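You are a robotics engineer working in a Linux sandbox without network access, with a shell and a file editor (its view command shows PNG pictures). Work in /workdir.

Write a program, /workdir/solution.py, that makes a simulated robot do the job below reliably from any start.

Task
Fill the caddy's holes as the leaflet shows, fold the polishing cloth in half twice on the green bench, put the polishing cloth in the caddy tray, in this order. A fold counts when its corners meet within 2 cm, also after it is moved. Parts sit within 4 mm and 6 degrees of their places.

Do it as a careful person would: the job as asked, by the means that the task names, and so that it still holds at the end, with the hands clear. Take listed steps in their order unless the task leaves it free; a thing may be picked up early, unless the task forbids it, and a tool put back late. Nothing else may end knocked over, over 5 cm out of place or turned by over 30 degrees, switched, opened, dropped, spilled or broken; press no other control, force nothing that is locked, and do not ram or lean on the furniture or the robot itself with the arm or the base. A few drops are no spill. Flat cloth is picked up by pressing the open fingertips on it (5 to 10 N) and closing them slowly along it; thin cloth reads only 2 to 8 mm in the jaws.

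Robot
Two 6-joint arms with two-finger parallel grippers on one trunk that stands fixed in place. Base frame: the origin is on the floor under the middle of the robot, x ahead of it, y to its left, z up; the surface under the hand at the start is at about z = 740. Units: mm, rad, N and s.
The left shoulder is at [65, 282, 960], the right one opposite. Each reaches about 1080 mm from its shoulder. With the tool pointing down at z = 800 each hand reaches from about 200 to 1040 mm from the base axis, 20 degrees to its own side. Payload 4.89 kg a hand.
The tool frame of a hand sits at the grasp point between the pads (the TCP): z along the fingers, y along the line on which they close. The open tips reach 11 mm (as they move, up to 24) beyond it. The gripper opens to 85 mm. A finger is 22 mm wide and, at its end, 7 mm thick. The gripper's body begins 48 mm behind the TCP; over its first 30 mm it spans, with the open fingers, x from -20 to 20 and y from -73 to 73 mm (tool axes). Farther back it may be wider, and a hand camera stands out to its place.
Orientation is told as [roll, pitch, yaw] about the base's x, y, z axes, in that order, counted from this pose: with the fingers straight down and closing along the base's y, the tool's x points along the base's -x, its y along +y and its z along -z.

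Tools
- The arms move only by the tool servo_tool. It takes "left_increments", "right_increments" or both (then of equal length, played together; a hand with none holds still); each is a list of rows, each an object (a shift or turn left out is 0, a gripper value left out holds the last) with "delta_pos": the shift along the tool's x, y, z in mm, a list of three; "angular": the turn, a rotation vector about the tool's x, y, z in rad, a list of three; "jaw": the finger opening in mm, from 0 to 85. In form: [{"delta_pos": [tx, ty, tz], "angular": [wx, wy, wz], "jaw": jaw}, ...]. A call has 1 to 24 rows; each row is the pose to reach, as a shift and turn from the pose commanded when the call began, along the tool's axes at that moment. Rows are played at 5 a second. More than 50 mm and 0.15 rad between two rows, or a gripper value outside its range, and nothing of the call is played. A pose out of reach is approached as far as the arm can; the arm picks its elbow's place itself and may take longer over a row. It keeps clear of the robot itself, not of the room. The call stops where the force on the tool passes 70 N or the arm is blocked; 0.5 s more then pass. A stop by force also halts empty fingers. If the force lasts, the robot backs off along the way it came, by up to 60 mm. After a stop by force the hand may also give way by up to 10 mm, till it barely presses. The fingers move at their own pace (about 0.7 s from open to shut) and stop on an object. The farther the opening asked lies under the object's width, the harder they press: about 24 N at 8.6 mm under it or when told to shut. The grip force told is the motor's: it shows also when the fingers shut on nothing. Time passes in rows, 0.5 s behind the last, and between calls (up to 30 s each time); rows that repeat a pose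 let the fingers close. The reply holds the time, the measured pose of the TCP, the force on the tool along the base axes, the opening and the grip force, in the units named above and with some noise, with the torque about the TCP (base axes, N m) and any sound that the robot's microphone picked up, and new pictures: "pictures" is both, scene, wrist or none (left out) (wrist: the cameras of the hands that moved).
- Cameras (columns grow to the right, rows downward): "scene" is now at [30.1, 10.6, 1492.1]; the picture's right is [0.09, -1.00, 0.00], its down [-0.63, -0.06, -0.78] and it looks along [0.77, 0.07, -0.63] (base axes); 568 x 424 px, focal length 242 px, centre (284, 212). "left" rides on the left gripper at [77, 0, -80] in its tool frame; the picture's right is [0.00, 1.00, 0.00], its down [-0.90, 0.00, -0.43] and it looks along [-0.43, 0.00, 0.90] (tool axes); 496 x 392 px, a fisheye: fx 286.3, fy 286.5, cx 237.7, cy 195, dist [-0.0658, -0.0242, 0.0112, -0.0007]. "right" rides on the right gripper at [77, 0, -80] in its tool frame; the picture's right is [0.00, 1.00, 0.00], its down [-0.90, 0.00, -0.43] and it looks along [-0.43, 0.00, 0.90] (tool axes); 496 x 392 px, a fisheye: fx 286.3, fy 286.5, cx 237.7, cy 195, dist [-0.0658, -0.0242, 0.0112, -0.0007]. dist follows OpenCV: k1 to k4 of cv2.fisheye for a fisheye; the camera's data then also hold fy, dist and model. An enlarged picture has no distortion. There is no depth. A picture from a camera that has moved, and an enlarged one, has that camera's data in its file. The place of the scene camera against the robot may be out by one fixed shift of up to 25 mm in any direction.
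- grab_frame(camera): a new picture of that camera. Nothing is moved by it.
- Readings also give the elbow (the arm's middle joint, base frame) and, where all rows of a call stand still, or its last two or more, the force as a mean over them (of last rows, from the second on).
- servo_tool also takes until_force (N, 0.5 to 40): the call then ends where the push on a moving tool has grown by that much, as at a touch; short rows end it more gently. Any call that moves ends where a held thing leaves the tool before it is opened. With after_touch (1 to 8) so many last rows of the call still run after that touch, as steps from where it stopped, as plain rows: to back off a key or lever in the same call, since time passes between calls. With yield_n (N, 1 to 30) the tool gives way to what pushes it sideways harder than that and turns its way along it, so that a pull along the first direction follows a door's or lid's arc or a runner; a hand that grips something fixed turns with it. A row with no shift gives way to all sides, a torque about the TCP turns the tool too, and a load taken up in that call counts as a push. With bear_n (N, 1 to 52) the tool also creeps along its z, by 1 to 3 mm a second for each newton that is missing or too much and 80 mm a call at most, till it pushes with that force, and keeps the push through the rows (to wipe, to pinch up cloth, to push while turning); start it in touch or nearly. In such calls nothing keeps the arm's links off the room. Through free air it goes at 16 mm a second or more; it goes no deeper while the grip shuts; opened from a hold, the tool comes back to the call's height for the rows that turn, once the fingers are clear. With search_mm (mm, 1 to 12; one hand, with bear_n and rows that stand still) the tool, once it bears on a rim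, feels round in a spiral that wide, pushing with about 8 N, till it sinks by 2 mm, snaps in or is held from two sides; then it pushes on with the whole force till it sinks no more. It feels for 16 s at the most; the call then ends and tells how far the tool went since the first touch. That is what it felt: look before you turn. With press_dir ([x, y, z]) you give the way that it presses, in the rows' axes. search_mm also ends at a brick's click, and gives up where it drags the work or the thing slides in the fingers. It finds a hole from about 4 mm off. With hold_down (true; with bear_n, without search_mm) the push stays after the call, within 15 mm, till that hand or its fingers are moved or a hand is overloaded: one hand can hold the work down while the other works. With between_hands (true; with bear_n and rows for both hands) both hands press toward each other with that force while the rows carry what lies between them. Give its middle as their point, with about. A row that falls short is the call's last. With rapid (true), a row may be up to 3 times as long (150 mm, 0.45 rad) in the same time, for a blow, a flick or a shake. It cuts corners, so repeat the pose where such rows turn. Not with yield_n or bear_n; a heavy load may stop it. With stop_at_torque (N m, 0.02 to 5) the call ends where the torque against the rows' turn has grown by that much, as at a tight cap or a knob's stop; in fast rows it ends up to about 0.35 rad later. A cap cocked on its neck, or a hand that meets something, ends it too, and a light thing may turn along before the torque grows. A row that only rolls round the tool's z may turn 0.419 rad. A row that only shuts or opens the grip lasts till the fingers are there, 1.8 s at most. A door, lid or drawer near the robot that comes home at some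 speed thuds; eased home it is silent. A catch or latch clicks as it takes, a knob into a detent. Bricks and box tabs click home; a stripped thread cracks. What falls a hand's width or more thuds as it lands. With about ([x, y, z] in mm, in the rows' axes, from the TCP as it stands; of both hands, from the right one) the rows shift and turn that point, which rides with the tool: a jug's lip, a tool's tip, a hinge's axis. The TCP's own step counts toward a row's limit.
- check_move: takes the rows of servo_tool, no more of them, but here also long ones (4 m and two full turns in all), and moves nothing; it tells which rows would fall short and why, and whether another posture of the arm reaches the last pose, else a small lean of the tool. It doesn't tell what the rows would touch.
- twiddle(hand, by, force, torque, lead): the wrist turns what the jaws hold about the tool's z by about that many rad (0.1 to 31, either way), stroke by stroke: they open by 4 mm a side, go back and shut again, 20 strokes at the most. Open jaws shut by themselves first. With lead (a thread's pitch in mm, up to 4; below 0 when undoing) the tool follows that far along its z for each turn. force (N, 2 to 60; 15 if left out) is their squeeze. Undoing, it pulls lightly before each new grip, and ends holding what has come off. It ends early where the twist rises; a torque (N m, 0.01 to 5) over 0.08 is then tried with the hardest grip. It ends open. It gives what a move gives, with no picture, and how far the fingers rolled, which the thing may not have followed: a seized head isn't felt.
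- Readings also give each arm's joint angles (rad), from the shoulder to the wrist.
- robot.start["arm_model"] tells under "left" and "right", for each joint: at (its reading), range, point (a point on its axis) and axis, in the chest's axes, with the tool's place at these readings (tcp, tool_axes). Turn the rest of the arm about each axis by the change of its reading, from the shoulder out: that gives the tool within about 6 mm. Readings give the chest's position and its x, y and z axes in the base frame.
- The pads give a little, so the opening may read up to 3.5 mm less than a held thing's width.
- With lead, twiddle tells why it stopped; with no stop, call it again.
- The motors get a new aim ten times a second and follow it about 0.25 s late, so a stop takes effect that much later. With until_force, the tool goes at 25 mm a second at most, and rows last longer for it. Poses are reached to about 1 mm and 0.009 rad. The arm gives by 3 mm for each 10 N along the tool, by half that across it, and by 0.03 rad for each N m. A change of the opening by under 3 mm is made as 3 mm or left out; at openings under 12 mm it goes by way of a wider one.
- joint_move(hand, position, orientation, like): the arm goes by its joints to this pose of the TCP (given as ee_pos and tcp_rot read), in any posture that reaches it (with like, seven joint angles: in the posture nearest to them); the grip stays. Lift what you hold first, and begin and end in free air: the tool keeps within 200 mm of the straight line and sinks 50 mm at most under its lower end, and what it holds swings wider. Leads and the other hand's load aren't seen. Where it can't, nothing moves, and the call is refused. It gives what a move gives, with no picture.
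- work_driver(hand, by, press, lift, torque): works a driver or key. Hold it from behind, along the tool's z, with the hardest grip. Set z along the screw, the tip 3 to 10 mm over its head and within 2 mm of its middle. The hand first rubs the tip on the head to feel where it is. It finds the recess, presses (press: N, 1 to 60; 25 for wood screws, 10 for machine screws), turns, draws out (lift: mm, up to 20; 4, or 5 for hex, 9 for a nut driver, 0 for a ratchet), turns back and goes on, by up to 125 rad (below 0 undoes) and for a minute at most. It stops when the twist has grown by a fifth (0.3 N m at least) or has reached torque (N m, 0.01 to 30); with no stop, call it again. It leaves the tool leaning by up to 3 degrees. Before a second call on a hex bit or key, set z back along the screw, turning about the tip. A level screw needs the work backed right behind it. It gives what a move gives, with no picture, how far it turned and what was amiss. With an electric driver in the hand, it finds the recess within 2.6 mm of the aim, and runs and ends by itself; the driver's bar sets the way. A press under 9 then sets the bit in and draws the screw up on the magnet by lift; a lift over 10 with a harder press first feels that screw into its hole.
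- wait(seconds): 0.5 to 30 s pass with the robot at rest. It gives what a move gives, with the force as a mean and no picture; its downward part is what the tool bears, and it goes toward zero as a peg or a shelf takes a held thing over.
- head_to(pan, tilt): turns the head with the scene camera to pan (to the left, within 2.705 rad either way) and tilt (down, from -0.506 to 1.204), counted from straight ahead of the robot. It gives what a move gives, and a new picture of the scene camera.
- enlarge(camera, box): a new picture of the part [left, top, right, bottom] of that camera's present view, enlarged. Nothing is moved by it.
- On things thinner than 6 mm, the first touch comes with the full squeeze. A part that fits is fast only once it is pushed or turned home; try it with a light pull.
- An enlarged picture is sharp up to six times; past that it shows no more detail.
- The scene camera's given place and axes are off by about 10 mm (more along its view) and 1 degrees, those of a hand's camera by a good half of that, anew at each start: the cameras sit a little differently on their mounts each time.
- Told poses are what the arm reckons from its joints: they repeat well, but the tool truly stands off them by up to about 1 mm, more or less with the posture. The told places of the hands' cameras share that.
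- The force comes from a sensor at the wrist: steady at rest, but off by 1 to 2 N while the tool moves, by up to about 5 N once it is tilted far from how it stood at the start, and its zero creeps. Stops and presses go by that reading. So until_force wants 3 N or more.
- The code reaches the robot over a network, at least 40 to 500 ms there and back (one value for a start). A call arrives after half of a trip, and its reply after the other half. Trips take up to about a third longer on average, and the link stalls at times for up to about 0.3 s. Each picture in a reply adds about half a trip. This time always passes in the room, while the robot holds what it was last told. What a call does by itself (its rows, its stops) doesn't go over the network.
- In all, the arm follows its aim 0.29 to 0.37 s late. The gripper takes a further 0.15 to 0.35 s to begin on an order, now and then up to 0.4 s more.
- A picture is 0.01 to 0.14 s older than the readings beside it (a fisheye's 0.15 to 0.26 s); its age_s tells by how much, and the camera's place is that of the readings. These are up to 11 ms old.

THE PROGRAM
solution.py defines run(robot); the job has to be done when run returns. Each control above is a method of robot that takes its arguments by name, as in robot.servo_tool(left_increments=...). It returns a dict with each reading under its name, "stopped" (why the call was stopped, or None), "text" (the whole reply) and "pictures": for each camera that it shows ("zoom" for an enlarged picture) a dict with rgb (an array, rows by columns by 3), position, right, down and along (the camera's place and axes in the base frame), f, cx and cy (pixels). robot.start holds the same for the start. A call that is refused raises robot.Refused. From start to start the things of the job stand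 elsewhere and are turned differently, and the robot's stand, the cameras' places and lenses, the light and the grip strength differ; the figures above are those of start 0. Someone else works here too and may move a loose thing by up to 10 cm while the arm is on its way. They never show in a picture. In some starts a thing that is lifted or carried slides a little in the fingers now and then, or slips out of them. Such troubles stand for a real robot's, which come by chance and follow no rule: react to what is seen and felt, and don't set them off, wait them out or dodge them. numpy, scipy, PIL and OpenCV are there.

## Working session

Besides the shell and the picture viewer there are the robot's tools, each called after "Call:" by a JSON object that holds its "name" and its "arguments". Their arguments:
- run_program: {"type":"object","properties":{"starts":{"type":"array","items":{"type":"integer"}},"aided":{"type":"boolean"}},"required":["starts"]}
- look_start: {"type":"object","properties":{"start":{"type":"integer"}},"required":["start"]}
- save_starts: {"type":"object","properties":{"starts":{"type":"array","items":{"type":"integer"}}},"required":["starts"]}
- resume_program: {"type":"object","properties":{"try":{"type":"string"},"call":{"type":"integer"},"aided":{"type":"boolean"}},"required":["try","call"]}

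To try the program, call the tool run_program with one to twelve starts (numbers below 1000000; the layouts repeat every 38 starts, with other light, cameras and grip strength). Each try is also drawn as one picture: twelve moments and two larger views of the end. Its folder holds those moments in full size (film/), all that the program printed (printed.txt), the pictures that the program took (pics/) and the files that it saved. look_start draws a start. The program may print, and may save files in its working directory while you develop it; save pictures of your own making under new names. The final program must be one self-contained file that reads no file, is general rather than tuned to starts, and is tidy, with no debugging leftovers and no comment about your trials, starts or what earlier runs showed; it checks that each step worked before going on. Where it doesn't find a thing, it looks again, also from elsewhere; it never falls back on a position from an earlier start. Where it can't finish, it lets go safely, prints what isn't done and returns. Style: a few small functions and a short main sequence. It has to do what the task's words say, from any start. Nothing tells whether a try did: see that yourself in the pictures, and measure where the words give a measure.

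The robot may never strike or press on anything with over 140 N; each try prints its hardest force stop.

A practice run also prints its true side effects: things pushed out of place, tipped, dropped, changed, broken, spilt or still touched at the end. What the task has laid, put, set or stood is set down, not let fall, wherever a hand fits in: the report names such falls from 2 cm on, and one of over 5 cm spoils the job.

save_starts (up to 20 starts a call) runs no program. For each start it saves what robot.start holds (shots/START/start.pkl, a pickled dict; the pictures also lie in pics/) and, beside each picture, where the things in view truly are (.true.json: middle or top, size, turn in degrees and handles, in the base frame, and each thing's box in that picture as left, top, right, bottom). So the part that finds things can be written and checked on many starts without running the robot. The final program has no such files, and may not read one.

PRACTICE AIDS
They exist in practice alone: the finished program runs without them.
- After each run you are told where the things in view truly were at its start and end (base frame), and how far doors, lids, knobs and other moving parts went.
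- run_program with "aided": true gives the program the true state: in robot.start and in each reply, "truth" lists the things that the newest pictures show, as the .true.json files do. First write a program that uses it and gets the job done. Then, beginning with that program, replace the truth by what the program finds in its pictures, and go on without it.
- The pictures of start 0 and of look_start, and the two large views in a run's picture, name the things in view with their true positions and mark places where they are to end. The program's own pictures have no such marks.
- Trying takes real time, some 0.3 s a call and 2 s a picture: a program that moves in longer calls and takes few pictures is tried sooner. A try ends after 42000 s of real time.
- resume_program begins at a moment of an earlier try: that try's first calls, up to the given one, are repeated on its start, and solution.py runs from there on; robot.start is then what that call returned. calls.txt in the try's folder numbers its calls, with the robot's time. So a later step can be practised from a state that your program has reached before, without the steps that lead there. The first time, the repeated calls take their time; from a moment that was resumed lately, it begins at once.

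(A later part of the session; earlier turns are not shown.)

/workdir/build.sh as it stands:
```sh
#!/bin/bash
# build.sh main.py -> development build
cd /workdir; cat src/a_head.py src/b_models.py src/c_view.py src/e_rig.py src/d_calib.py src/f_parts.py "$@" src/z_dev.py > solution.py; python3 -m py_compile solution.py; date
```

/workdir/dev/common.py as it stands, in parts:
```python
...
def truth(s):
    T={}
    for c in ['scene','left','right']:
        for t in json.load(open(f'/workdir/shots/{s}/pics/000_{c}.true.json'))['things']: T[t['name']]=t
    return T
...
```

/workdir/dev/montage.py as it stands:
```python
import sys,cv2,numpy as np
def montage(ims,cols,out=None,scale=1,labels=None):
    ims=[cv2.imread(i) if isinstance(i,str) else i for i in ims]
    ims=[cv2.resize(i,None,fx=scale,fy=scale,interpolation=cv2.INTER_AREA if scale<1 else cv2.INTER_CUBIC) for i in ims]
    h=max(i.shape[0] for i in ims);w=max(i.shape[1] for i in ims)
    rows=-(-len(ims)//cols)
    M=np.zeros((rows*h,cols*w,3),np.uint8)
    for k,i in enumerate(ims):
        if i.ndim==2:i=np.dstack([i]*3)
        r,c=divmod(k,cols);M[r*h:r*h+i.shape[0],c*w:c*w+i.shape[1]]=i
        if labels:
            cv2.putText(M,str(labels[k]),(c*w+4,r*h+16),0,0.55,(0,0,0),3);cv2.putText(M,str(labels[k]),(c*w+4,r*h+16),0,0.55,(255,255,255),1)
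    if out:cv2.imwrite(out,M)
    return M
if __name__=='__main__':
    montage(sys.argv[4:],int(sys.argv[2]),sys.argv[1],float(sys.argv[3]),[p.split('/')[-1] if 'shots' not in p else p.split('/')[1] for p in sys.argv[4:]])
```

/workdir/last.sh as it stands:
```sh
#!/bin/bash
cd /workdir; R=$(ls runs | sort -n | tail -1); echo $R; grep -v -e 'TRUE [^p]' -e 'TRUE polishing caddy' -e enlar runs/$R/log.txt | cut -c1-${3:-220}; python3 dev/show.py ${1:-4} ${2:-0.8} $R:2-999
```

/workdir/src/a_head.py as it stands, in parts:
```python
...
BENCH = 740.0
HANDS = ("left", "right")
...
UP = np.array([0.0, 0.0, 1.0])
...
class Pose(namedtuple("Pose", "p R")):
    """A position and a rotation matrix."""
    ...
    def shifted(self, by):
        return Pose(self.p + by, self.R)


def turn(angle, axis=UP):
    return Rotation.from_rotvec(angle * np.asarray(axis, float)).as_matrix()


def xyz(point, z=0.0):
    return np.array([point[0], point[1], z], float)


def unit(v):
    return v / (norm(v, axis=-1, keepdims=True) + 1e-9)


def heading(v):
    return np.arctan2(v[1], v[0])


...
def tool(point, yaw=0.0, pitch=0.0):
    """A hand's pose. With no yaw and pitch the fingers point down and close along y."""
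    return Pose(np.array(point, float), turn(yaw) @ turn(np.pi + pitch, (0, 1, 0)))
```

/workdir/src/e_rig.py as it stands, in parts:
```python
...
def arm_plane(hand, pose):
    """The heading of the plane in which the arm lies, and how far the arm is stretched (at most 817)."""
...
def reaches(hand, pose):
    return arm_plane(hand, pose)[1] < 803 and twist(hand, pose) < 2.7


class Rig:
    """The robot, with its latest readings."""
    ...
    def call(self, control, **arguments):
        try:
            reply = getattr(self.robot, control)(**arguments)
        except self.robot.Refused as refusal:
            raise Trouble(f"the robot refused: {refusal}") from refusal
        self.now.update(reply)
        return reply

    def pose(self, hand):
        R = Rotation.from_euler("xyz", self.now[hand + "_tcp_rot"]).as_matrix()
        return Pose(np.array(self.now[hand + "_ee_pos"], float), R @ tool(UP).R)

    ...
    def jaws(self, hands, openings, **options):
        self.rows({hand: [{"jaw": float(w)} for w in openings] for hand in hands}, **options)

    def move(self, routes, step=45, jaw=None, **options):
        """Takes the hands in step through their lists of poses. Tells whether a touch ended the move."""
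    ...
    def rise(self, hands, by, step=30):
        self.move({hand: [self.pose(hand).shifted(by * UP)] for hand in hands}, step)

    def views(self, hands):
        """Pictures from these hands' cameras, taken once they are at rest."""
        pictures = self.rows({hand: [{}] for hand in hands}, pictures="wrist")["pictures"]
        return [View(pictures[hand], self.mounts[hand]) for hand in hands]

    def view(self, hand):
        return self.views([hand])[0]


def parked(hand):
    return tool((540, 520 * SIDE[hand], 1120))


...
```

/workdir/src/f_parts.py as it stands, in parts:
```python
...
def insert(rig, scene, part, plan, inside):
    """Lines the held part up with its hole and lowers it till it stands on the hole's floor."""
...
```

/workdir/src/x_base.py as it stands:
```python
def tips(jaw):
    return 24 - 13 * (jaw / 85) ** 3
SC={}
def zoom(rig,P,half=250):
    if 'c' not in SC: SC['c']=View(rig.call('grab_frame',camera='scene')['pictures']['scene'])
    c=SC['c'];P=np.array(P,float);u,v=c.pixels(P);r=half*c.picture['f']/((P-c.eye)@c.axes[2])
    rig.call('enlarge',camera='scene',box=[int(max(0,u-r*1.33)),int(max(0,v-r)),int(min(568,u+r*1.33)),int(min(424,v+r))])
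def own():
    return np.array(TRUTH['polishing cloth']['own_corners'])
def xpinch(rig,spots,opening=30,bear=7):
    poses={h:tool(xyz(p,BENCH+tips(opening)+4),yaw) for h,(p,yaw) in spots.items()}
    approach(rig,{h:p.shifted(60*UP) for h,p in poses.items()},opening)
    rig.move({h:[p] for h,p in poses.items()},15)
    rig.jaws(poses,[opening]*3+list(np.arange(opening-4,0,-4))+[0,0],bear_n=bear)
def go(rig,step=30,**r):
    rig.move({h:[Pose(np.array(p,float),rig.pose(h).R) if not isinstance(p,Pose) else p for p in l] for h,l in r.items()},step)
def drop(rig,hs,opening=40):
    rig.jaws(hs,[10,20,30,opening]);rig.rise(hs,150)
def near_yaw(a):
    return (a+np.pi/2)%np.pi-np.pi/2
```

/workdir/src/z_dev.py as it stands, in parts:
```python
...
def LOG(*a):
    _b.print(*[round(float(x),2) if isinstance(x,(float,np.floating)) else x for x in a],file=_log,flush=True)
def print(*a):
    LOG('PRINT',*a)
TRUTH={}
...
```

```bash
cd /workdir && cat src/f_parts.py dev/common.py dev/show.py
```

```text
# ---------------------------------------------------------------- surveying the bench

MAP, MAP_CELLS, MAP_CELL = np.array([800.0, 0.0, BENCH]), 140, 5.0
MAP_POINTS = MAP + np.dstack([*np.mgrid[-MAP_CELLS:MAP_CELLS + 1, -MAP_CELLS:MAP_CELLS + 1],
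                              np.zeros((2 * MAP_CELLS + 1,) * 2)]) * MAP_CELL
LOOKOUTS = ((720, 220, 1200), (800, 150, 1060), (760, 430, 1100), (600, 160, 1080))
FOUND = 0.62  # the least fit of a thing that is really there

Scene = namedtuple("Scene", "places seated bare cloth")


def colours(plan):
    """Masks of the bare bench and of yellow. The bench's own colour is the reference for both."""
    red, green, blue = np.moveaxis(np.log(cv2.GaussianBlur(plan, None, 0.7) + np.float32(8)), 2, 0)
    lit = plan.max(2) > 45
    greenness, yellowness = green - red, green - blue
    bench = lit & (greenness > np.percentile(greenness[lit], 92) - 0.12)
    greenness, yellowness = (c - np.median(c[bench]) for c in (greenness, yellowness))
    return lit & (greenness > -0.17) & (np.abs(yellowness) < 0.2), lit & (yellowness > 0.32) & (greenness < -0.2)


def tidy(mask, size):
    """The mask without gaps and specks under this size."""
    kernel = np.ones((size, size), np.uint8)
    closed = cv2.morphologyEx(mask.astype(np.uint8), cv2.MORPH_CLOSE, kernel)
    return cv2.morphologyEx(closed, cv2.MORPH_OPEN, kernel)


def hole(part, caddy):
    return Pose(caddy.at((part.hole, RACK, FLOOR)), caddy.R)


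def fallen_stances(part):
    """The ways in which a part may lie on its side, with its middle over the origin."""
    size = np.vstack([points for points, _ in part.shape]).max(0)
    stances = [Pose(np.array([-size[2] / 2, 0, size[0]]), turn(np.pi / 2, (0, 1, 0))),
               Pose(np.array([0, size[2] / 2, size[1]]), turn(np.pi / 2, (1, 0, 0)))]
    return stances if part.period else stances[:1]


def find(views, thing, last):
    """A thing's pose on the bench, or None. It is first sought where it was last seen."""
    def attempts():
        if last is not None:
            yield best_fit(refine(view, thing, last, (3, 1.5)) for view in views)
        yield best_fit(search(view, thing, view.eye + (150, 0, 0), 260) for view in views)
        if thing is not CADDY:
            yield best_fit(search(view, thing, view.eye + (150, 0, 0), 260, fallen_stances(thing))
                           for view in views)
    return next((pose for fit, pose in attempts() if fit > FOUND), None)


def is_seated(views, part, caddy):
    place = hole(part, caddy)
    fit, pose = best_fit(match(view, part.shape, place, 12, 1.5, ground)
                         for view in views for ground in (WOOD, GREEN))
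    return fit > 0.5 and norm(pose.p - place.p) < 6


def survey(rig, known, wanted):
    """Looks over the bench, from further places if need be, till the caddy and the wanted part are found."""
    places, seated, masks = {}, set(), []
    for x, y, z in LOOKOUTS:
        rig.move({hand: [tool((x, side * y, z))] for hand, side in SIDE.items()}, jaw=85)
        views = rig.views(HANDS)
        masks += [colours(view.plan(MAP, MAP_CELLS, MAP_CELL)) for view in views]
        for thing in (CADDY, *PARTS):
            if thing.name in places:
                continue
            if thing is not CADDY and CADDY.name in places and is_seated(views, thing, places[CADDY.name]):
                seated.add(thing.name)
                places[thing.name] = hole(thing, places[CADDY.name])
            elif (pose := find(views, thing, known.get(thing.name))) is not None:
                places[thing.name] = pose
        if all(thing.name in places for thing in (CADDY, *wanted)):
            known.update(places)
            bare, yellow = np.any(masks, 0)
            return Scene(places, seated, tidy(bare, 3), tidy(yellow & ~bare, 3))
    raise Trouble("not found: " + ", ".join(t.name for t in (CADDY, *wanted) if t.name not in places))


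# ---------------------------------------------------------------- planning a part's move

Grasp = namedtuple("Grasp", "pose width cost")  # the pose is the hand's, in the part's frame
Plan = namedtuple("Plan", "cost hand grasp source target")


def joined(outer, inner):
    return Pose(outer.at(inner.p), outer.R @ inner.R)


def relative(outer, pose):
    return Pose(outer.local(pose.p), outer.R.T @ pose.R)


def skin(thing):
    """Points all over a thing."""
    if thing is CADDY:
        return np.array([(x, y, RIM) for x in range(-110, 111, 10) for y in range(-150, 151, 10)
                         if abs(x) > 100 or not -145 < y < 65])
    rims = [np.split(points, 2) if np.ptp(points[:, 2]) else (points, np.roll(points, 1, 0))
            for points, _ in thing.shape]
    return np.vstack([np.linspace(a, b, 4)[:, ::len(a) // 12 or 1].reshape(-1, 3) for a, b in rims])


def obstacles(scene, but=None):
    """Points on the cloth, the caddy and the parts."""
    heap = MAP_POINTS[::3, ::3][scene.cloth[::3, ::3] > 0] + 30 * UP
    if but is not None:
        heap = heap[norm(heap - scene.places[but.name].p, axis=1) > 60]
    return np.vstack([heap] + [scene.places[thing.name].at(skin(thing)) for thing in (CADDY, *PARTS)
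                               if thing is not but and thing.name in scene.places])


def clearance(pose, jaw, points):
    """The least gap between a hand, taken as a few balls, and the points or the bench."""
    tips = 24 - 13 * (jaw / 85) ** 3
    balls = np.array([(0, 0, -72, 24), (0, 0, -115, 42), (0, 0, -170, 45), (0, 0, -242, 62), (86, 0, -98, 34)]
                     + [(x, side * y, z, r) for side in (-1, 1) for x, y, z, r in (
                         (-6, jaw / 2 + 4, tips - 5, 5), (6, jaw / 2 + 4, tips - 5, 5),
                         (0, jaw / 2 + 9, tips - 25, 12), (0, jaw / 2 + 16, tips - 50, 18), (0, 48, -66, 22))])
    centres = pose.at(balls[:, :3])
    gaps = norm(centres[:, None] - points, axis=2).min(1) - balls[:, 3]
    return min(gaps.min(), 4 * (centres[:, 2] - balls[:, 3] - BENCH).min())


def grasps(part, pose):
    """Ways to hold a part: leaning helps the reach, and lets a fallen part be stood up."""
    sides = [(0, part.width)] + ([(np.pi / 2, 36)] if part.period else [])
    leans = (0, -10, 10, -20, 20, -30, 30, -40, 40) if upright(pose) else (-45, 45, -60, 60, -35, 35)
    for (yaw, width), lean in itertools.product(sides, leans):
        for back in (0,) if upright(pose) else (0, 8, 17):
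            hand = tool((0, 0, part.grip * (1 if upright(pose) else 0.75)), yaw, np.radians(lean))
            yield Grasp(Pose(hand.at((0, 0, -back)), hand.R), width, abs(lean) / 4 + back / 2)


def best_stance(hand, part, pose, grasp, jaw, points):
    """Of a part's like-looking poses, the one at which this grasp suits the arm best: (cost, pose)."""
    options = [(np.inf, pose)]
    for angle in np.arange(0, 2 * np.pi, part.period or (np.pi / 12 if upright(pose) else np.pi)):
        stance = Pose(pose.p, pose.R @ turn(angle))
        held = joined(stance, grasp.pose)
        if held.R[2, 2] < -0.45 and abs(held.R[2, 1]) < 0.1 and reaches(hand, held.shifted(70 * UP)):
            gap = clearance(held, jaw, points)
            options.append((2 * twist(hand, held) ** 2 + max(14 - gap, 0) + 20 * max(1 - gap, 0), stance))
    return min(options, key=lambda option: option[0])


def relay_spot(scene, part):
    """A bare place that both hands reach, where a part can be stood and taken up afresh."""
    own = norm(MAP_POINTS - scene.places[part.name].p, axis=2) < 45
    room = cv2.distanceTransform(scene.bare | own, cv2.DIST_L2, 5) * MAP_CELL
    far = np.hypot(MAP_POINTS[..., 0] - 60, np.abs(MAP_POINTS[..., 1]) + 420)
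    merit = np.minimum(room, 85) - 0.5 * np.maximum(far - 870, 0) - 0.02 * np.abs(far - 800)
    return MAP_POINTS[np.unravel_index(merit.argmax(), merit.shape)]


def plan_move(scene, part, target, into_hole):
    """The cheapest way for either hand to take the part to the target."""
    points, source, plans = obstacles(scene, part), scene.places[part.name], []
    for hand, grasp in itertools.product(HANDS, grasps(part, source)):
        if into_hole and (grasp.width != part.width or grasp.cost > 5):
            continue
        take, start = best_stance(hand, part, source, grasp, min(grasp.width + 24, 85), points)
        put, end = best_stance(hand, part, target, grasp, grasp.width + 10, points) if take < np.inf else (0, None)
        plans.append(Plan(take + put + grasp.cost, hand, grasp, start, end))
    return min(plans, key=lambda plan: plan.cost, default=Plan(np.inf, *[None] * 4))


# ---------------------------------------------------------------- moving a part

def highest(hand, pose, z):
    """The pose raised towards z, as far as the arm reaches."""
    while pose.p[2] < z and reaches(hand, pose.shifted(5 * UP)):
        pose = pose.shifted(5 * UP)
    return pose


def sight(rig, hand, part, pose, cells):
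    """The part's pose from close by."""
    fit, pose = refine(rig.view(hand), part, pose, cells)
    if fit < 0.45:
        raise Trouble(f"the {part.name} is not where it was")
    return pose


def pick(rig, part, plan):
    """Closes the hand on the part and gives the part's pose in the hand's frame."""
    hand, grasp = plan.hand, plan.grasp
    approach(rig, {hand: highest(hand, joined(plan.source, grasp.pose), BENCH + 155)})
    pose = sight(rig, hand, part, plan.source, (3, 1))
    held, jaw = joined(pose, grasp.pose), min(grasp.width + 24, 85)
    rig.move({hand: [held.shifted(65 * UP)]}, jaw=jaw)
    if rig.move({hand: [held]}, 10, until_force=6):
        raise Trouble(f"the hand met something on its way down to the {part.name}")
    pose = sight(rig, hand, part, pose, (1.5, 0.6))
    rig.move({hand: [joined(pose, grasp.pose)]})
    rig.jaws([hand], [grasp.width + 8, grasp.width + 3, grasp.width - 2, grasp.width - 12])
    if abs(rig.width(hand) + 1 - grasp.width) > 4:
        raise Trouble(f"the {part.name} is not in the jaws")
    inside = relative(rig.pose(hand), pose)
    squared = turn(-heading((inside.R @ grasp.pose.R)[:, 0])) if part.period else np.eye(3)
    return Pose(inside.p * (1, 0, 1), squared @ inside.R)  # the jaws centre it and square it up


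def holding(target, inside):
    """The hand's pose that puts a held part at the target."""
    R = target.R @ inside.R.T
    return Pose(target.p - R @ inside.p, R)


def carry(rig, scene, part, plan, inside, goal):
    """Takes the held part over to the goal, no higher than what is in the way requires."""
    hand, points = plan.hand, obstacles(scene, part)
    start, end = rig.pose(hand), holding(goal, inside)
    way = np.linspace(start.p, end.p, 30)
    near = norm(points[:, None, :2] - way[:, :2], axis=2).min(1)
    top = max(points[near < 60, 2].max(initial=BENCH), points[near < 115, 2].max(initial=BENCH) - 60)
    z = max(top + part.grip + 16, end.p[2])
    over = [highest(hand, pose, z) for pose in (start, end)]
    rig.move({hand: [over[0]]}, 20)
    rig.move({hand: [over[1], end]}, 35)
    if abs(rig.width(hand) + 1 - plan.grasp.width) > 4:
        raise Trouble(f"the {part.name} has slipped from the jaws")


def let_go(rig, hand, width):
    rig.jaws([hand], [width + 3, min(width + 12, 85)])
    rig.move({hand: [highest(hand, rig.pose(hand), BENCH + 165)]}, 25)


def insert(rig, scene, part, plan, inside):
    """Lines the held part up with its hole and lowers it till it stands on the hole's floor."""
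    hand, caddy = plan.hand, scene.places[CADDY.name]
    in_caddy = relative(caddy, plan.target)
    for _ in range(3):
        view = rig.view(hand)
        fit, caddy = refine(view, CADDY, caddy, (2, 0.7))
        if fit < 0.2:
            raise Trouble("the caddy is not where it was")
        LOG('caddy fit',fit,caddy.p,np.degrees(heading(caddy.R[:,0])))
        pose = joined(rig.pose(hand), inside)
        f2, p2 = match(view, part.shape, pose, 6, 0.6, WOOD)
        LOG('in hand fit',f2,p2.p-pose.p)
        seat = holding(joined(caddy, in_caddy), inside)
        rig.move({hand: [seat.shifted(26 * UP)]}, 10)
        rig.move({hand: [seat.shifted(25 * UP)]})
        rig.move({hand: [seat.shifted(-4 * UP)]}, 2, until_force=4)
        LOG('depth',rig.pose(hand).p-seat.p)
        if rig.pose(hand).p[2] > seat.p[2] + 3:
            rig.rows({hand: [{}] * 4}, bear_n=8, search_mm=4, press_dir=(-UP @ seat.R).tolist())
            LOG('searched',rig.pose(hand).p-seat.p)
        if rig.pose(hand).p[2] < seat.p[2] + 3:
            return
        rig.move({hand: [seat.shifted(34 * UP)]}, 10)
    raise Trouble(f"the {part.name} does not go into its hole")


def move_part(rig, scene, part):
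    """Puts the part in its hole or, if no hand can do that in one go, on a place in between."""
    plan = plan_move(scene, part, hole(part, scene.places[CADDY.name]), True)
    direct = plan.cost < 60
    if not direct:
        spot = relay_spot(scene, part)
        plan = min((plan_move(scene, part, Pose(spot, turn(yaw)), False)
                    for yaw in np.arange(0, part.period + 1e-6, np.pi / 4)), key=lambda plan: plan.cost)
    LOG('plan',part.name,direct,plan.cost,plan.hand,plan.grasp.cost,plan.source.p,plan.target and plan.target.p)
    if plan.cost == np.inf:
        raise Trouble(f"the {part.name} is out of reach")
    inside = pick(rig, part, plan)
    carry(rig, scene, part, plan, inside, plan.target.shifted((36 if direct else 14) * UP))
    if direct:
        insert(rig, scene, part, plan, inside)
    else:
        rig.move({plan.hand: [holding(plan.target.shifted(-10 * UP), inside)]}, 2, until_force=4)
    let_go(rig, plan.hand, plan.grasp.width)


def withdraw(rig):
    """Sets down whatever the hands hold and lifts them clear."""
    for hand in HANDS:
        if rig.now[hand + "_gripper_force"] > 5 and rig.width(hand) > 1:
            here = rig.pose(hand)
            rig.move({hand: [Pose(xyz(here.p, BENCH + 20), here.R)]}, 4, until_force=4)
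        let_go(rig, hand, min(rig.width(hand) + 3, 82))


def fill_caddy(rig, known):
    for _ in range(6 * len(PARTS)):
        scene = survey(rig, known, PARTS)
        left = [part for part in PARTS if part.name not in scene.seated]
        if not left:
            return
        try:
            move_part(rig, scene, left[0])
        except Trouble as trouble:
            print(f"Trying again: {trouble}")
            withdraw(rig)
    raise Trouble(f"the {left[0].name} is not in its hole")


import json,pickle,sys,glob,os
import numpy as np,cv2
sys.path.insert(0,'/workdir/dev')
from montage import montage
np.set_printoptions(precision=2,suppress=True,linewidth=200)
def truth(s):
    T={}
    for c in ['scene','left','right']:
        for t in json.load(open(f'/workdir/shots/{s}/pics/000_{c}.true.json'))['things']: T[t['name']]=t
    return T
def start(s): return pickle.load(open(f'/workdir/shots/{s}/start.pkl','rb'))
def loadpic(p):
    p=p.rsplit('.',1)[0]
    d=json.load(open(p+'.json'))
    d={k:(np.array(v) if isinstance(v,list) else v) for k,v in d.items()}
    d['rgb']=cv2.imread(p+'.png')[...,::-1].copy()
    return d
def project(pic,P):
    d=np.asarray(P,float)-pic['position']
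    x,y,z=d@pic['right'],d@pic['down'],d@pic['along']
    if pic.get('model')=='fisheye':
        r=np.hypot(x,y)+1e-9;t=np.arctan2(r,z);k=pic['dist']
        s=t*(1+k[0]*t**2+k[1]*t**4+k[2]*t**6+k[3]*t**8)/r
    else: s=1/np.maximum(z,1e-6)
    return np.stack([pic['cx']+pic['f']*x*s,pic['cy']+pic.get('fy',pic['f'])*y*s],-1)
def ortho(pic,c,half,z,res=1):
    g=np.arange(half,-half,-res)
    X,Y=np.meshgrid(c[0]+g,c[1]+g,indexing='ij')
    uv=project(pic,np.stack([X,Y,np.full_like(X,z)],-1)).astype(np.float32)
    return cv2.remap(pic['rgb'],uv[...,0],uv[...,1],cv2.INTER_CUBIC)
import re
def picmap(run):
    "call number -> {camera: path}"
    run=run if run.startswith('/') else '/workdir/runs/'+run
    calls=[int(re.match(r'\s*#(\d+)',l)[1]) for l in open(run+'/log.txt') if l.startswith('  #') and ("'pictures'" in l or re.match(r'\s*#\d+ (enlar|grab_|head_)',l))]
    G={}
    for f in sorted(glob.glob(run+'/pics/*.png'),key=lambda f:int(os.path.basename(f).split('_')[0])):
        n,c=os.path.basename(f)[:-4].split('_',1)
        G.setdefault(int(n),{})[c]=f
    return dict(zip(calls,list(G.values())[-len(calls):]))
def lib(*extra):
    ns={'LOG':lambda *a:None}
    for f in ('a_head','b_models','c_view','e_rig','d_calib','f_parts')+extra: exec(compile(open(f'/workdir/src/{f}.py').read(),f'/workdir/src/{f}.py','exec'),ns)
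    return ns
def getview(ns,run,n,cam=None):
    m=picmap(run)[n];cam=cam or next(iter(m));M=pickle.load(open(f'/workdir/runs/{run}/mounts.pkl','rb'));h=cam
    if cam=='zoom':
        l=next(l for l in open(f'/workdir/runs/{run}/log.txt') if l.startswith(f'  #{n} '));h=re.search(r"'camera': '(\w+)'",l)[1]
    return ns['View'](loadpic(m[cam]),M.get(h,np.zeros(6)))
# show.py cols scale run:n,n,... run:a-b
from common import *
ims=[];lab=[]
for a in sys.argv[3:]:
    run,ns=a.split(':');m=picmap(run)
    for t in ns.split(','):
        lo,hi=(t.split('-')*2)[:2]
        for n in m:
            if int(lo)<=n<=int(hi):
                for c,f in m[n].items(): ims.append(f);lab.append(f"{run.split('start')[1]}#{n}{c[0]}")
montage(ims,int(sys.argv[1]),'/workdir/view/a.png',float(sys.argv[2]),lab)
```

View /workdir/start0/pics/000_scene.png

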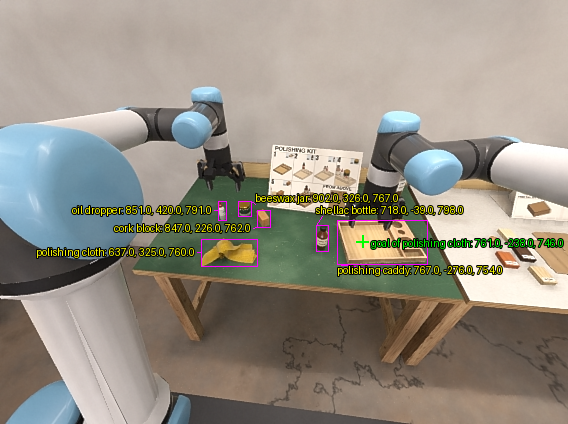

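```bash
cd /workdir && ./last.sh 4 0.7; cat runs/010_start1/calls.txt | tail -30; python3 - <<'E'
import sys;sys.path.insert(0,'dev')
from common import *
import pprint
pprint.pprint(truth(0)['polishing cloth'])
E
```

```text
010_start1
      TRUE polishing cloth [[718, 417, 1007], [735, 210, 824], [730, -9, 1015], [742, 214, 876]] 0.12 1034.0
  #1 wait t=317.5/7 {'seconds': 0.5}
      TRUE polishing cloth [[719, 417, 1006], [739, 210, 823], [730, -8, 1015], [744, 214, 876]] 0.12 1034.0
  #2 servo t=323.5/35 L21 [817.1 380.6 767.7] [  0   0 -90] F[-0.9 -0.3 -0.2] w1.6 g23 R21 [815.3 29.9 767.0] [ 0  0 90] F[0.4 0.0 0.8] w1.6 g32 
      TRUE polishing cloth [[798, 416, 752], [610, 205, 741], [802, 8, 753], [661, 214, 747]] 0.56 755.0
  #3 servo t=330.5/56 L4 [817.1 380.6 767.7] [  0   0 -90] F[-0.5 -0.4 0.1] w40.0 g0 R4 [815.4 30.8 766.7] [ 0  0 90] F[0.5 -0.1 -0.5] w39.7 g0 
      TRUE polishing cloth [[799, 416, 752], [610, 205, 741], [805, -1, 751], [662, 215, 747]] 0.57 759.0
  #4 servo t=332.6/58 L6 [816.3 380.7 918.1] [  0   0 -90] F[-0.4 -0.3 -0.3] w40.0 g0 R6 [815.2 30.9 916.5] [ 0  0 90] F[0.1 -0.2 -0.9] w39.7 g0 
      TRUE polishing cloth [[799, 416, 752], [610, 205, 741], [807, 0, 753], [662, 215, 747]] 0.57 759.0
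  #5 grab_ t=None/59 {'camera': 'scene'} taken
  #7 servo t=336.9/62 L15 [624.6 204.4 827.2] [0 0 1] F[-0.1 -0.2 0.5] w24.0 g0 R15 [800.2 15.9 827.9] [  0   0 113] F[0.7 0.1 -0.3] w23.7 g0 
  #8 servo t=338.8/64 L5 [623.8 205.4 767.9] [0 0 1] F[-0.6 -0.2 0.3] w24.0 g0 R5 [800.2 17.3 768.0] [  0   0 113] F[-0.2 -0.3 -0.2] w23.7 g0 
      TRUE polishing cloth [[799, 416, 752], [610, 205, 741], [806, -3, 748], [662, 215, 747]] 0.57 759.0
  #9 servo t=347.0/92 L10 [623.8 205.2 765.3] [0 0 1] F[0.7 -0.2 6.5] w0.0 g2 R10 [800.8 17.7 765.6] [  0   0 112] F[1.1 0.1 6.8] w0.6 g13 {'bear_n': 7}
      TRUE polishing cloth [[799, 412, 752], [606, 206, 740], [807, -2, 748], [660, 215, 749]] 0.56 759.0
  #10 servo t=351.1/108 L15 [599.7 335.2 1096.1] [  0   0 -90] F[-0.8 -0.8 -0.4] w0.0 g2 R15 [600.4 65.4 1096.3] [ 0  0 90] F[-0.6 0.6 -1.0] w0.6 g12 
      TRUE polishing cloth [[714, 129, 751], [491, 22, 814], [601, 42, 1082], [533, 45, 815]] 0.13 1082.0
      TRUE polishing cloth [[714, 129, 751], [516, 5, 807], [601, 42, 1082], [543, 49, 812]] 0.13 1082.0
  #12 servo t=356.2/129 L20 [860.1 334.1 766.5] [  0   0 -90] F[-0.6 -0.7 0.0] w0.0 g3 R20 [848.9 63.5 773.5] [ 0  0 90] F[0.1 -0.6 0.2] w0.6 g12  right hand out of reach, approached as far as the arm can: row 20 (row 20
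      TRUE polishing cloth [[714, 135, 751], [588, -21, 741], [850, 39, 757], [596, 87, 777]] 0.3 777.0
      TRUE polishing cloth [[714, 135, 751], [587, -21, 741], [849, 39, 757], [596, 87, 777]] 0.3 777.0
  #14 servo t=359.1/137 L4 [860.0 334.3 766.7] [  0   0 -90] F[-0.9 -0.5 0.5] w40.0 g0 R4 [848.8 63.5 773.8] [ 0  0 90] F[0.4 -0.7 0.1] w39.7 g0 
      TRUE polishing cloth [[714, 135, 751], [586, -21, 741], [845, 55, 752], [594, 87, 776]] 0.31 776.0
  #15 servo t=360.4/140 L6 [859.9 334.5 816.6] [  0   0 -90] F[-0.6 -0.5 -0.9] w40.0 g0 R6 [846.9 62.3 815.7] [-1  0 90] F[0.5 0.1 0.2] w39.7 g0  right hand out of reach, approached as far as the arm can: row 2 (row 2: j
      TRUE polishing cloth [[714, 135, 751], [586, -21, 741], [856, 38, 743], [594, 87, 776]] 0.32 776.0
113 275.8 s servo_tool
114 284.4 s servo_tool
115 288.5 s servo_tool
116 288.7 s enlarge
117 294.4 s servo_tool
118 297.2 s servo_tool
119 299.7 s servo_tool
120 301.7 s servo_tool
121 301.9 s enlarge
122 307.2 s servo_tool
123 309.2 s servo_tool
124 313.1 s servo_tool
125 316.1 s servo_tool
126 316.3 s enlarge
127 317.5 s wait
128 323.5 s servo_tool
129 330.5 s servo_tool
130 332.6 s servo_tool
131 332.8 s grab_frame
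132 333.0 s enlarge
133 336.9 s servo_tool
134 338.8 s servo_tool
135 347.0 s servo_tool
136 351.1 s servo_tool
137 351.3 s enlarge
138 356.2 s servo_tool
139 356.4 s enlarge
140 359.1 s servo_tool
141 360.4 s servo_tool
142 360.6 s enlarge
{'box': [436, 154, 497, 227],
 'centre': [637.0, 325.0, 760.0],
 'corners': [[568.0, 421.0, 741.0],
             [602.0, 227.0, 741.0],
             [697.0, 249.0, 746.0],
             [689.0, 371.0, 769.0]],
 'lies_open': 0.18,
 'name': 'polishing cloth',
 'own_corners': [[568.0, 421.0, 741.0],
                 [669.0, 353.0, 741.0],
                 [614.0, 224.0, 741.0],
                 [697.0, 249.0, 746.0]],
 'top_z': 813.0}
```

```bash
cd /workdir && python3 dev/show.py 4 0.7 009_start1:1-999 010_start1:2-999; python3 -c "
import cv2;print(cv2.imread('/workdir/view/a.png').shape)"
```

```text
(1188, 1592, 3)
```

View /workdir/view/a.png

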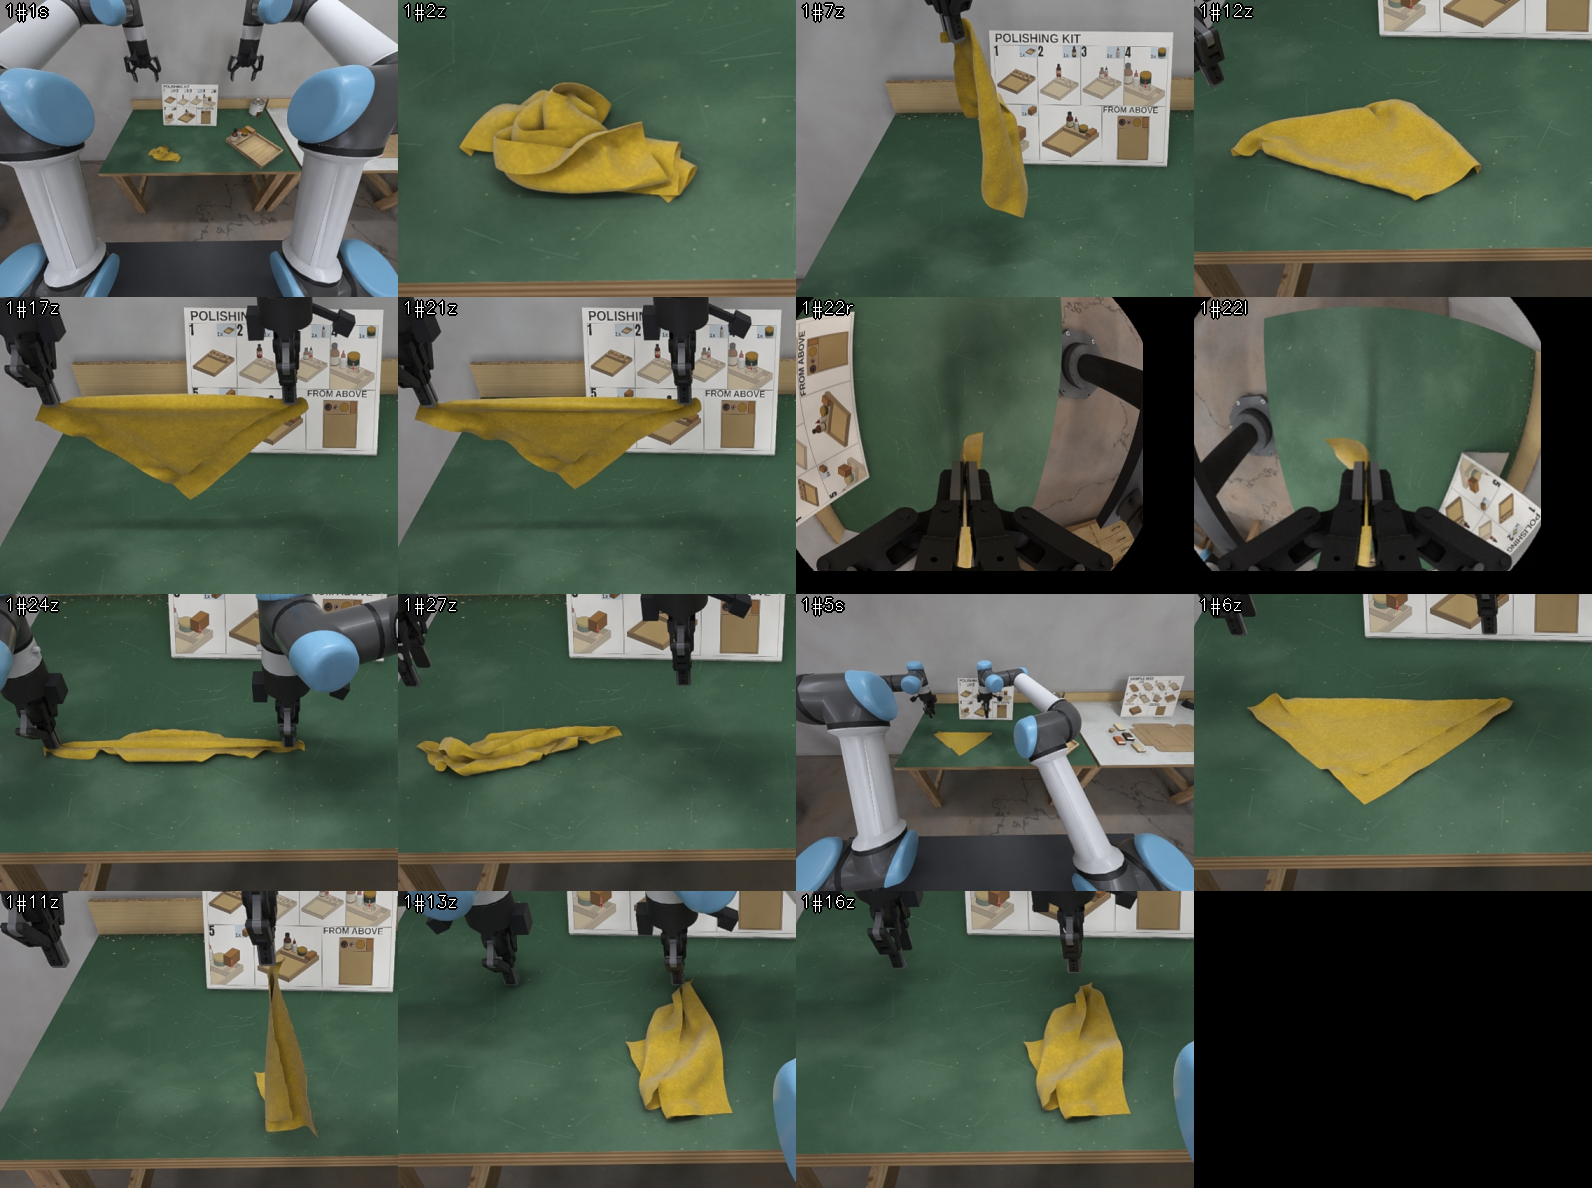

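```bash
cd /workdir && cat >> src/x_base.py <<'E'
def leaned(hand,pose):
    az=arm_plane(hand,pose)[0];ax=turn(az)[:,1]
    for a in np.arange(0,1.0,0.03):
        q=Pose(pose.p,turn(-a,ax)@pose.R)
        if reaches(hand,q): return q
    LOG('UNREACHABLE',hand,pose.p);return q
def go2(rig,step=30,**r):
    rig.move({h:[leaned(h,tool(p[:3],np.radians(p[3]))) for p in l] for h,l in r.items()},step)
def inward(C,k):
    return unit((unit(C[(k+1)%4]-C[k])+unit(C[k-1]-C[k]))*(1,1,0))
E
cat > src/x1.py <<'E'
def run(robot):
    rig=Rig(robot);rig.call('wait',seconds=0.5)
    C=own()
    d=inward(C,1);e=unit(unit(C[1]-C[2])+unit(C[0]-C[2]))
    xpinch(rig,{'left':(C[1]+26*d,heading(d)),'right':(C[2]+26*e,heading(e))},36)
    rig.views(HANDS)
    go2(rig,left=[(620,250,900,-20),(600,322,1100,-90)],right=[(760,50,900,90),(600,78,1100,90)])
    zoom(rig,[600,200,950],220)
    for k in range(4):
        go2(rig,left=[(600,326+4*k,1100,-90)]*3,right=[(600,74-4*k,1100,90)]*3)
    zoom(rig,[600,200,950],220)
    go2(rig,left=[(560,326,1050,-90),(620,326,1020,-100),(820,326,800,-135),(860,326,767,-135)],right=[(560,74,1050,90),(620,74,1020,100),(820,74,800,135),(860,74,767,135)],step=25)
    zoom(rig,[720,200,760],220)
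    drop(rig,HANDS)
    zoom(rig,[720,200,760],220)
    rig.move({'left':[tool((650,200,1100))],'right':[parked('right')]},jaw=85)
    rig.view('left')
E
./build.sh src/x_base.py src/x1.py
```

```text
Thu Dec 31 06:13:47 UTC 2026
```

Call:
{"name": "resume_program", "arguments": {"try": "010_start1", "call": 132, "aided": true}}

```text
start 1: the program ran to its end; ended at 375 s after 20 calls; force stops 0; side effects: none; picture: runs/011_start1/film.png
truly, at the start (base frame, mm): polishing caddy middle [732.0, -385.0, 754.0], turned -54.0 degrees; shellac bottle middle [827.0, -121.0, 798.0], turned 151.0 degrees; oil dropper middle [768.0, 4.0, 791.0], turned 133.0 degrees; beeswax jar middle [903.0, 161.0, 767.0], turned -93.0 degrees; cork block middle [791.0, 176.0, 762.0], turned 156.0 degrees; polishing cloth middle [660.0, 210.0, 758.0], its own corners [[662.0, 303.0, 741.0], [723.0, 209.0, 743.0], [606.0, 122.0, 741.0], [660.0, 145.0, 785.0]], 19% lying open; green bench top [878.0, -20.0, 740.0], turned -90.0 degrees; caddy tray top [700.0, -408.0, 746.0], turned -54.0 degrees
truly, at the end (base frame, mm): polishing caddy middle [733.0, -385.0, 754.0], turned -54.0 degrees; shellac bottle middle [775.0, -258.0, 804.0], turned 142.0 degrees; oil dropper middle [803.0, -296.0, 797.0], turned 78.0 degrees; beeswax jar middle [834.0, -341.0, 773.0], turned -133.0 degrees; cork block middle [869.0, -389.0, 768.0], turned 125.0 degrees; polishing cloth middle [698.0, 110.0, 753.0], its own corners [[642.0, 158.0, 740.0], [613.0, 17.0, 741.0], [882.0, 82.0, 766.0], [636.0, 57.0, 745.0]], 29% lying open; green bench top [878.0, -20.0, 740.0], turned -90.0 degrees; caddy tray top [701.0, -408.0, 746.0], turned -54.0 degrees
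real 126
```

```bash
cd /workdir && ./last.sh 4 0.7
```

```text
011_start1
      TRUE polishing cloth [[799, 416, 752], [610, 205, 741], [807, 0, 753], [662, 215, 747]] 0.57 759.0
  #1 wait t=334.3/1 {'seconds': 0.5}
  #2 servo t=338.1/3 L15 [636.7 204.6 827.2] [0 0 1] F[0.1 0.4 0.2] w35.8 g0 R15 [797.2 24.1 827.0] [  0   0 113] F[0.2 0.4 -0.4] w35.5 g0 
  #3 servo t=340.0/6 L5 [636.2 205.3 766.9] [0 0 1] F[0.1 -0.7 0.2] w35.8 g0 R5 [797.3 23.8 767.0] [  0   0 112] F[-0.3 -0.5 -0.1] w35.5 g0 
      TRUE polishing cloth [[799, 416, 752], [610, 205, 741], [808, 0, 752], [662, 215, 747]] 0.57 759.0
  #4 servo t=345.6/27 L13 [636.2 205.4 765.0] [0 0 1] F[-0.8 -0.5 6.7] w0.0 g26 R13 [797.2 24.0 765.8] [ -1   0 112] F[1.0 -1.2 6.3] w1.9 g32 {'bear_n': 7}
      TRUE polishing cloth [[797, 407, 751], [607, 205, 741], [804, 6, 760], [662, 212, 752]] 0.52 760.0
  #5 servo t=346.7/32 L1 [636.2 205.4 765.0] [0 0 1] F[-0.8 -0.4 6.8] w0.0 g26 R1 [797.2 24.0 765.8] [ -1   0 112] F[0.8 -1.1 6.0] w1.9 g32 {'pictures': 'wrist'}
  #6 servo t=350.5/47 L14 [601.0 321.8 1097.7] [  0   0 -90] F[0.1 -0.4 -0.7] w0.0 g26 R14 [602.0 78.3 1096.8] [ 0  0 90] F[0.2 0.3 -0.5] w1.9 g32 
      TRUE polishing cloth [[617, 164, 741], [555, 48, 844], [601, 59, 1092], [592, 68, 877]] 0.1 1092.0
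  #7 grab_ t=None/49 {'camera': 'scene'} taken
      TRUE polishing cloth [[624, 158, 741], [563, 46, 844], [601, 59, 1092], [604, 63, 878]] 0.09 1092.0
      TRUE polishing cloth [[624, 159, 741], [563, 66, 840], [601, 59, 1092], [608, 69, 876]] 0.09 1092.0
  #9 servo t=352.6/55 L3 [599.9 325.5 1099.5] [  0   0 -90] F[-0.1 -0.7 -0.3] w0.0 g26 R3 [600.1 74.3 1099.5] [ 0  0 90] F[1.1 -0.2 -0.5] w1.9 g32 
      TRUE polishing cloth [[626, 162, 741], [562, 61, 843], [600, 55, 1095], [609, 65, 879]] 0.09 1095.0
  #10 servo t=354.0/61 L3 [599.9 329.7 1100.5] [  0   0 -90] F[-0.1 -0.7 0.0] w0.0 g25 R3 [599.9 70.3 1100.7] [ 0  0 90] F[0.5 0.7 -0.3] w1.9 g32 
      TRUE polishing cloth [[626, 161, 741], [561, 57, 844], [599, 51, 1096], [608, 61, 880]] 0.09 1096.0
  #11 servo t=355.5/68 L3 [600.2 334.2 1100.2] [  0   0 -90] F[-0.3 -0.9 -0.1] w0.0 g26 R3 [600.0 66.4 1099.8] [ 0  0 90] F[0.2 0.7 -0.5] w1.9 g32 
      TRUE polishing cloth [[626, 160, 741], [561, 53, 843], [600, 47, 1095], [609, 57, 879]] 0.09 1095.0
  #12 servo t=356.9/74 L3 [600.1 338.0 1099.5] [  0   0 -90] F[-0.7 -0.9 -0.1] w0.0 g26 R3 [600.1 61.6 1099.3] [ 0  0 90] F[0.3 0.3 0.3] w1.9 g32 
      TRUE polishing cloth [[625, 158, 741], [561, 49, 843], [599, 42, 1094], [609, 53, 879]] 0.09 1094.0
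      TRUE polishing cloth [[625, 158, 741], [561, 49, 843], [599, 42, 1094], [608, 52, 879]] 0.09 1094.0
  #14 servo t=362.3/100 L21 [860.5 327.8 767.9] [   0    0 -135] F[-0.1 -0.4 0.5] w0.0 g26 R21 [859.4 74.2 767.4] [ -8   3 135] F[-0.1 -0.9 1.8] w1.9 g32 
      TRUE polishing cloth [[642, 158, 740], [613, 17, 741], [873, 60, 763], [636, 57, 745]] 0.29 785.0
  #16 servo t=366.4/116 L4 [861.1 328.0 767.8] [   0    0 -135] F[-0.4 -0.3 0.2] w40.0 g0 R4 [859.6 74.1 767.0] [ -8   3 135] F[-0.1 -0.4 0.1] w40.0 g0 
      TRUE polishing cloth [[642, 158, 740], [613, 17, 741], [882, 80, 766], [636, 57, 745]] 0.29 785.0
  #17 servo t=368.4/120 L6 [861.1 327.7 918.0] [   0    0 -135] F[-0.8 -0.4 -0.4] w40.0 g0 R6 [859.8 74.8 917.0] [ -8   3 135] F[0.3 -0.1 -0.2] w40.0 g0 
      TRUE polishing cloth [[642, 158, 740], [613, 17, 741], [882, 82, 766], [636, 57, 745]] 0.29 785.0
  #19 servo t=373.5/124 L19 [649.8 200.4 1100.6] [0 0 0] F[-0.1 0.1 -0.7] w85.1 g0 R19 [540.9 -520.5 1121.6] [0 0 0] F[1.0 -0.1 -0.5] w84.8 g0 
  #20 servo t=374.6/126 L1 [650.1 201.0 1100.3] [0 0 0] F[0.0 -0.2 -0.5] w85.1 g0 {'pictures': 'wrist'}
```

View /workdir/view/a.png

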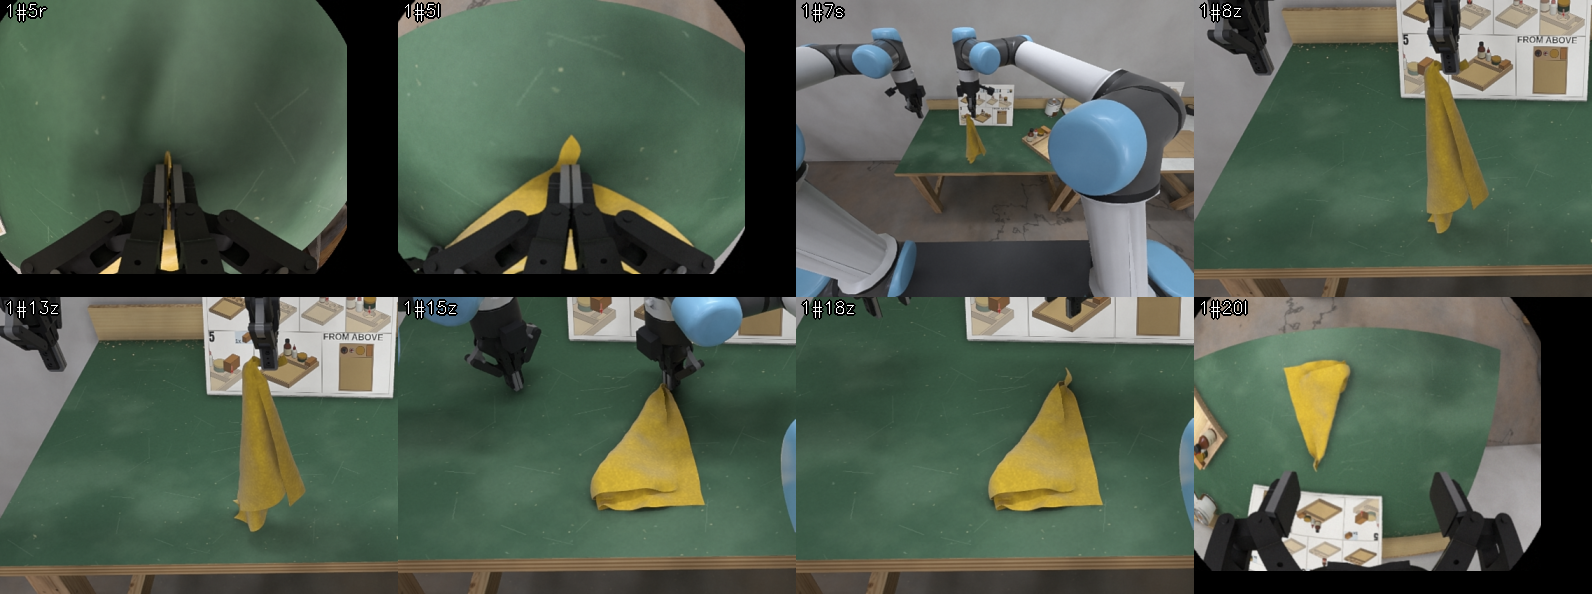

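```bash
cd /workdir && cat >> src/x_base.py <<'E'
def trial(rig,h,p,yaw,opening,bear=7,step=4,pics=(),lift=35,pitch=0):
    LOG('== TRIAL',opening,bear,step)
    pose=tool(xyz(p,BENCH+tips(opening)+3),yaw,pitch)
    rig.move({h:[pose.shifted(35*UP)]},jaw=opening)
    rig.move({h:[pose]},15)
    rig.jaws([h],[opening]*3,bear_n=bear)
    w=opening
    for stop in list(pics)+[0]:
        rig.jaws([h],list(np.arange(w-step,stop+2.9,-step))+[stop,stop],bear_n=bear,pictures='wrist');w=stop
    rig.rise([h],lift);rig.view(h)
    return TRUTH['polishing cloth']['top_z']>BENCH+lift-3
E
cat > src/x1.py <<'E'
def run(robot):
    rig=Rig(robot);rig.call('wait',seconds=0.5)
    rig.move({'right':[parked('right')],'left':[tool((630,205,850))]})
    for inset,op,bear,dy in ((20,70,7,0),(30,45,10,0),(38,60,7,0),(30,40,7,np.pi/2)):
        C=own();d=inward(C,1)
        ok=trial(rig,'left',C[1]+inset*d,heading(d)+dy,op,bear,pics=(op*0.6,op*0.3))
        LOG('OK',ok)
        rig.rise(['left'],-33);rig.jaws(['left'],[10,20,30,45]);rig.rise(['left'],35)
E
./build.sh src/x_base.py src/x1.py
```

```text
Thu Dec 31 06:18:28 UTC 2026
```

Call:
{"name": "resume_program", "arguments": {"try": "010_start1", "call": 132, "aided": true}}

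```text
start 1: the program ran to its end; ended at 441 s after 46 calls; force stops 0; side effects: none; picture: runs/012_start1/film.png
truly, at the start (base frame, mm): polishing caddy middle [732.0, -385.0, 754.0], turned -54.0 degrees; shellac bottle middle [827.0, -121.0, 798.0], turned 151.0 degrees; oil dropper middle [768.0, 4.0, 791.0], turned 133.0 degrees; beeswax jar middle [903.0, 161.0, 767.0], turned -93.0 degrees; cork block middle [791.0, 176.0, 762.0], turned 156.0 degrees; polishing cloth middle [660.0, 210.0, 758.0], its own corners [[662.0, 303.0, 741.0], [723.0, 209.0, 743.0], [606.0, 122.0, 741.0], [660.0, 145.0, 785.0]], 19% lying open; green bench top [878.0, -20.0, 740.0], turned -90.0 degrees; caddy tray top [700.0, -408.0, 746.0], turned -54.0 degrees
truly, at the end (base frame, mm): polishing caddy middle [733.0, -385.0, 754.0], turned -54.0 degrees; shellac bottle middle [775.0, -258.0, 804.0], turned 142.0 degrees; oil dropper middle [803.0, -296.0, 797.0], turned 78.0 degrees; beeswax jar middle [834.0, -341.0, 773.0], turned -133.0 degrees; cork block middle [869.0, -389.0, 768.0], turned 125.0 degrees; polishing cloth middle [706.0, 207.0, 743.0], its own corners [[750.0, 414.0, 752.0], [583.0, 190.0, 741.0], [750.0, -2.0, 752.0], [618.0, 217.0, 756.0]], 55% lying open; green bench top [878.0, -20.0, 740.0], turned -90.0 degrees; caddy tray top [701.0, -408.0, 746.0], turned -54.0 degrees
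real 412
```

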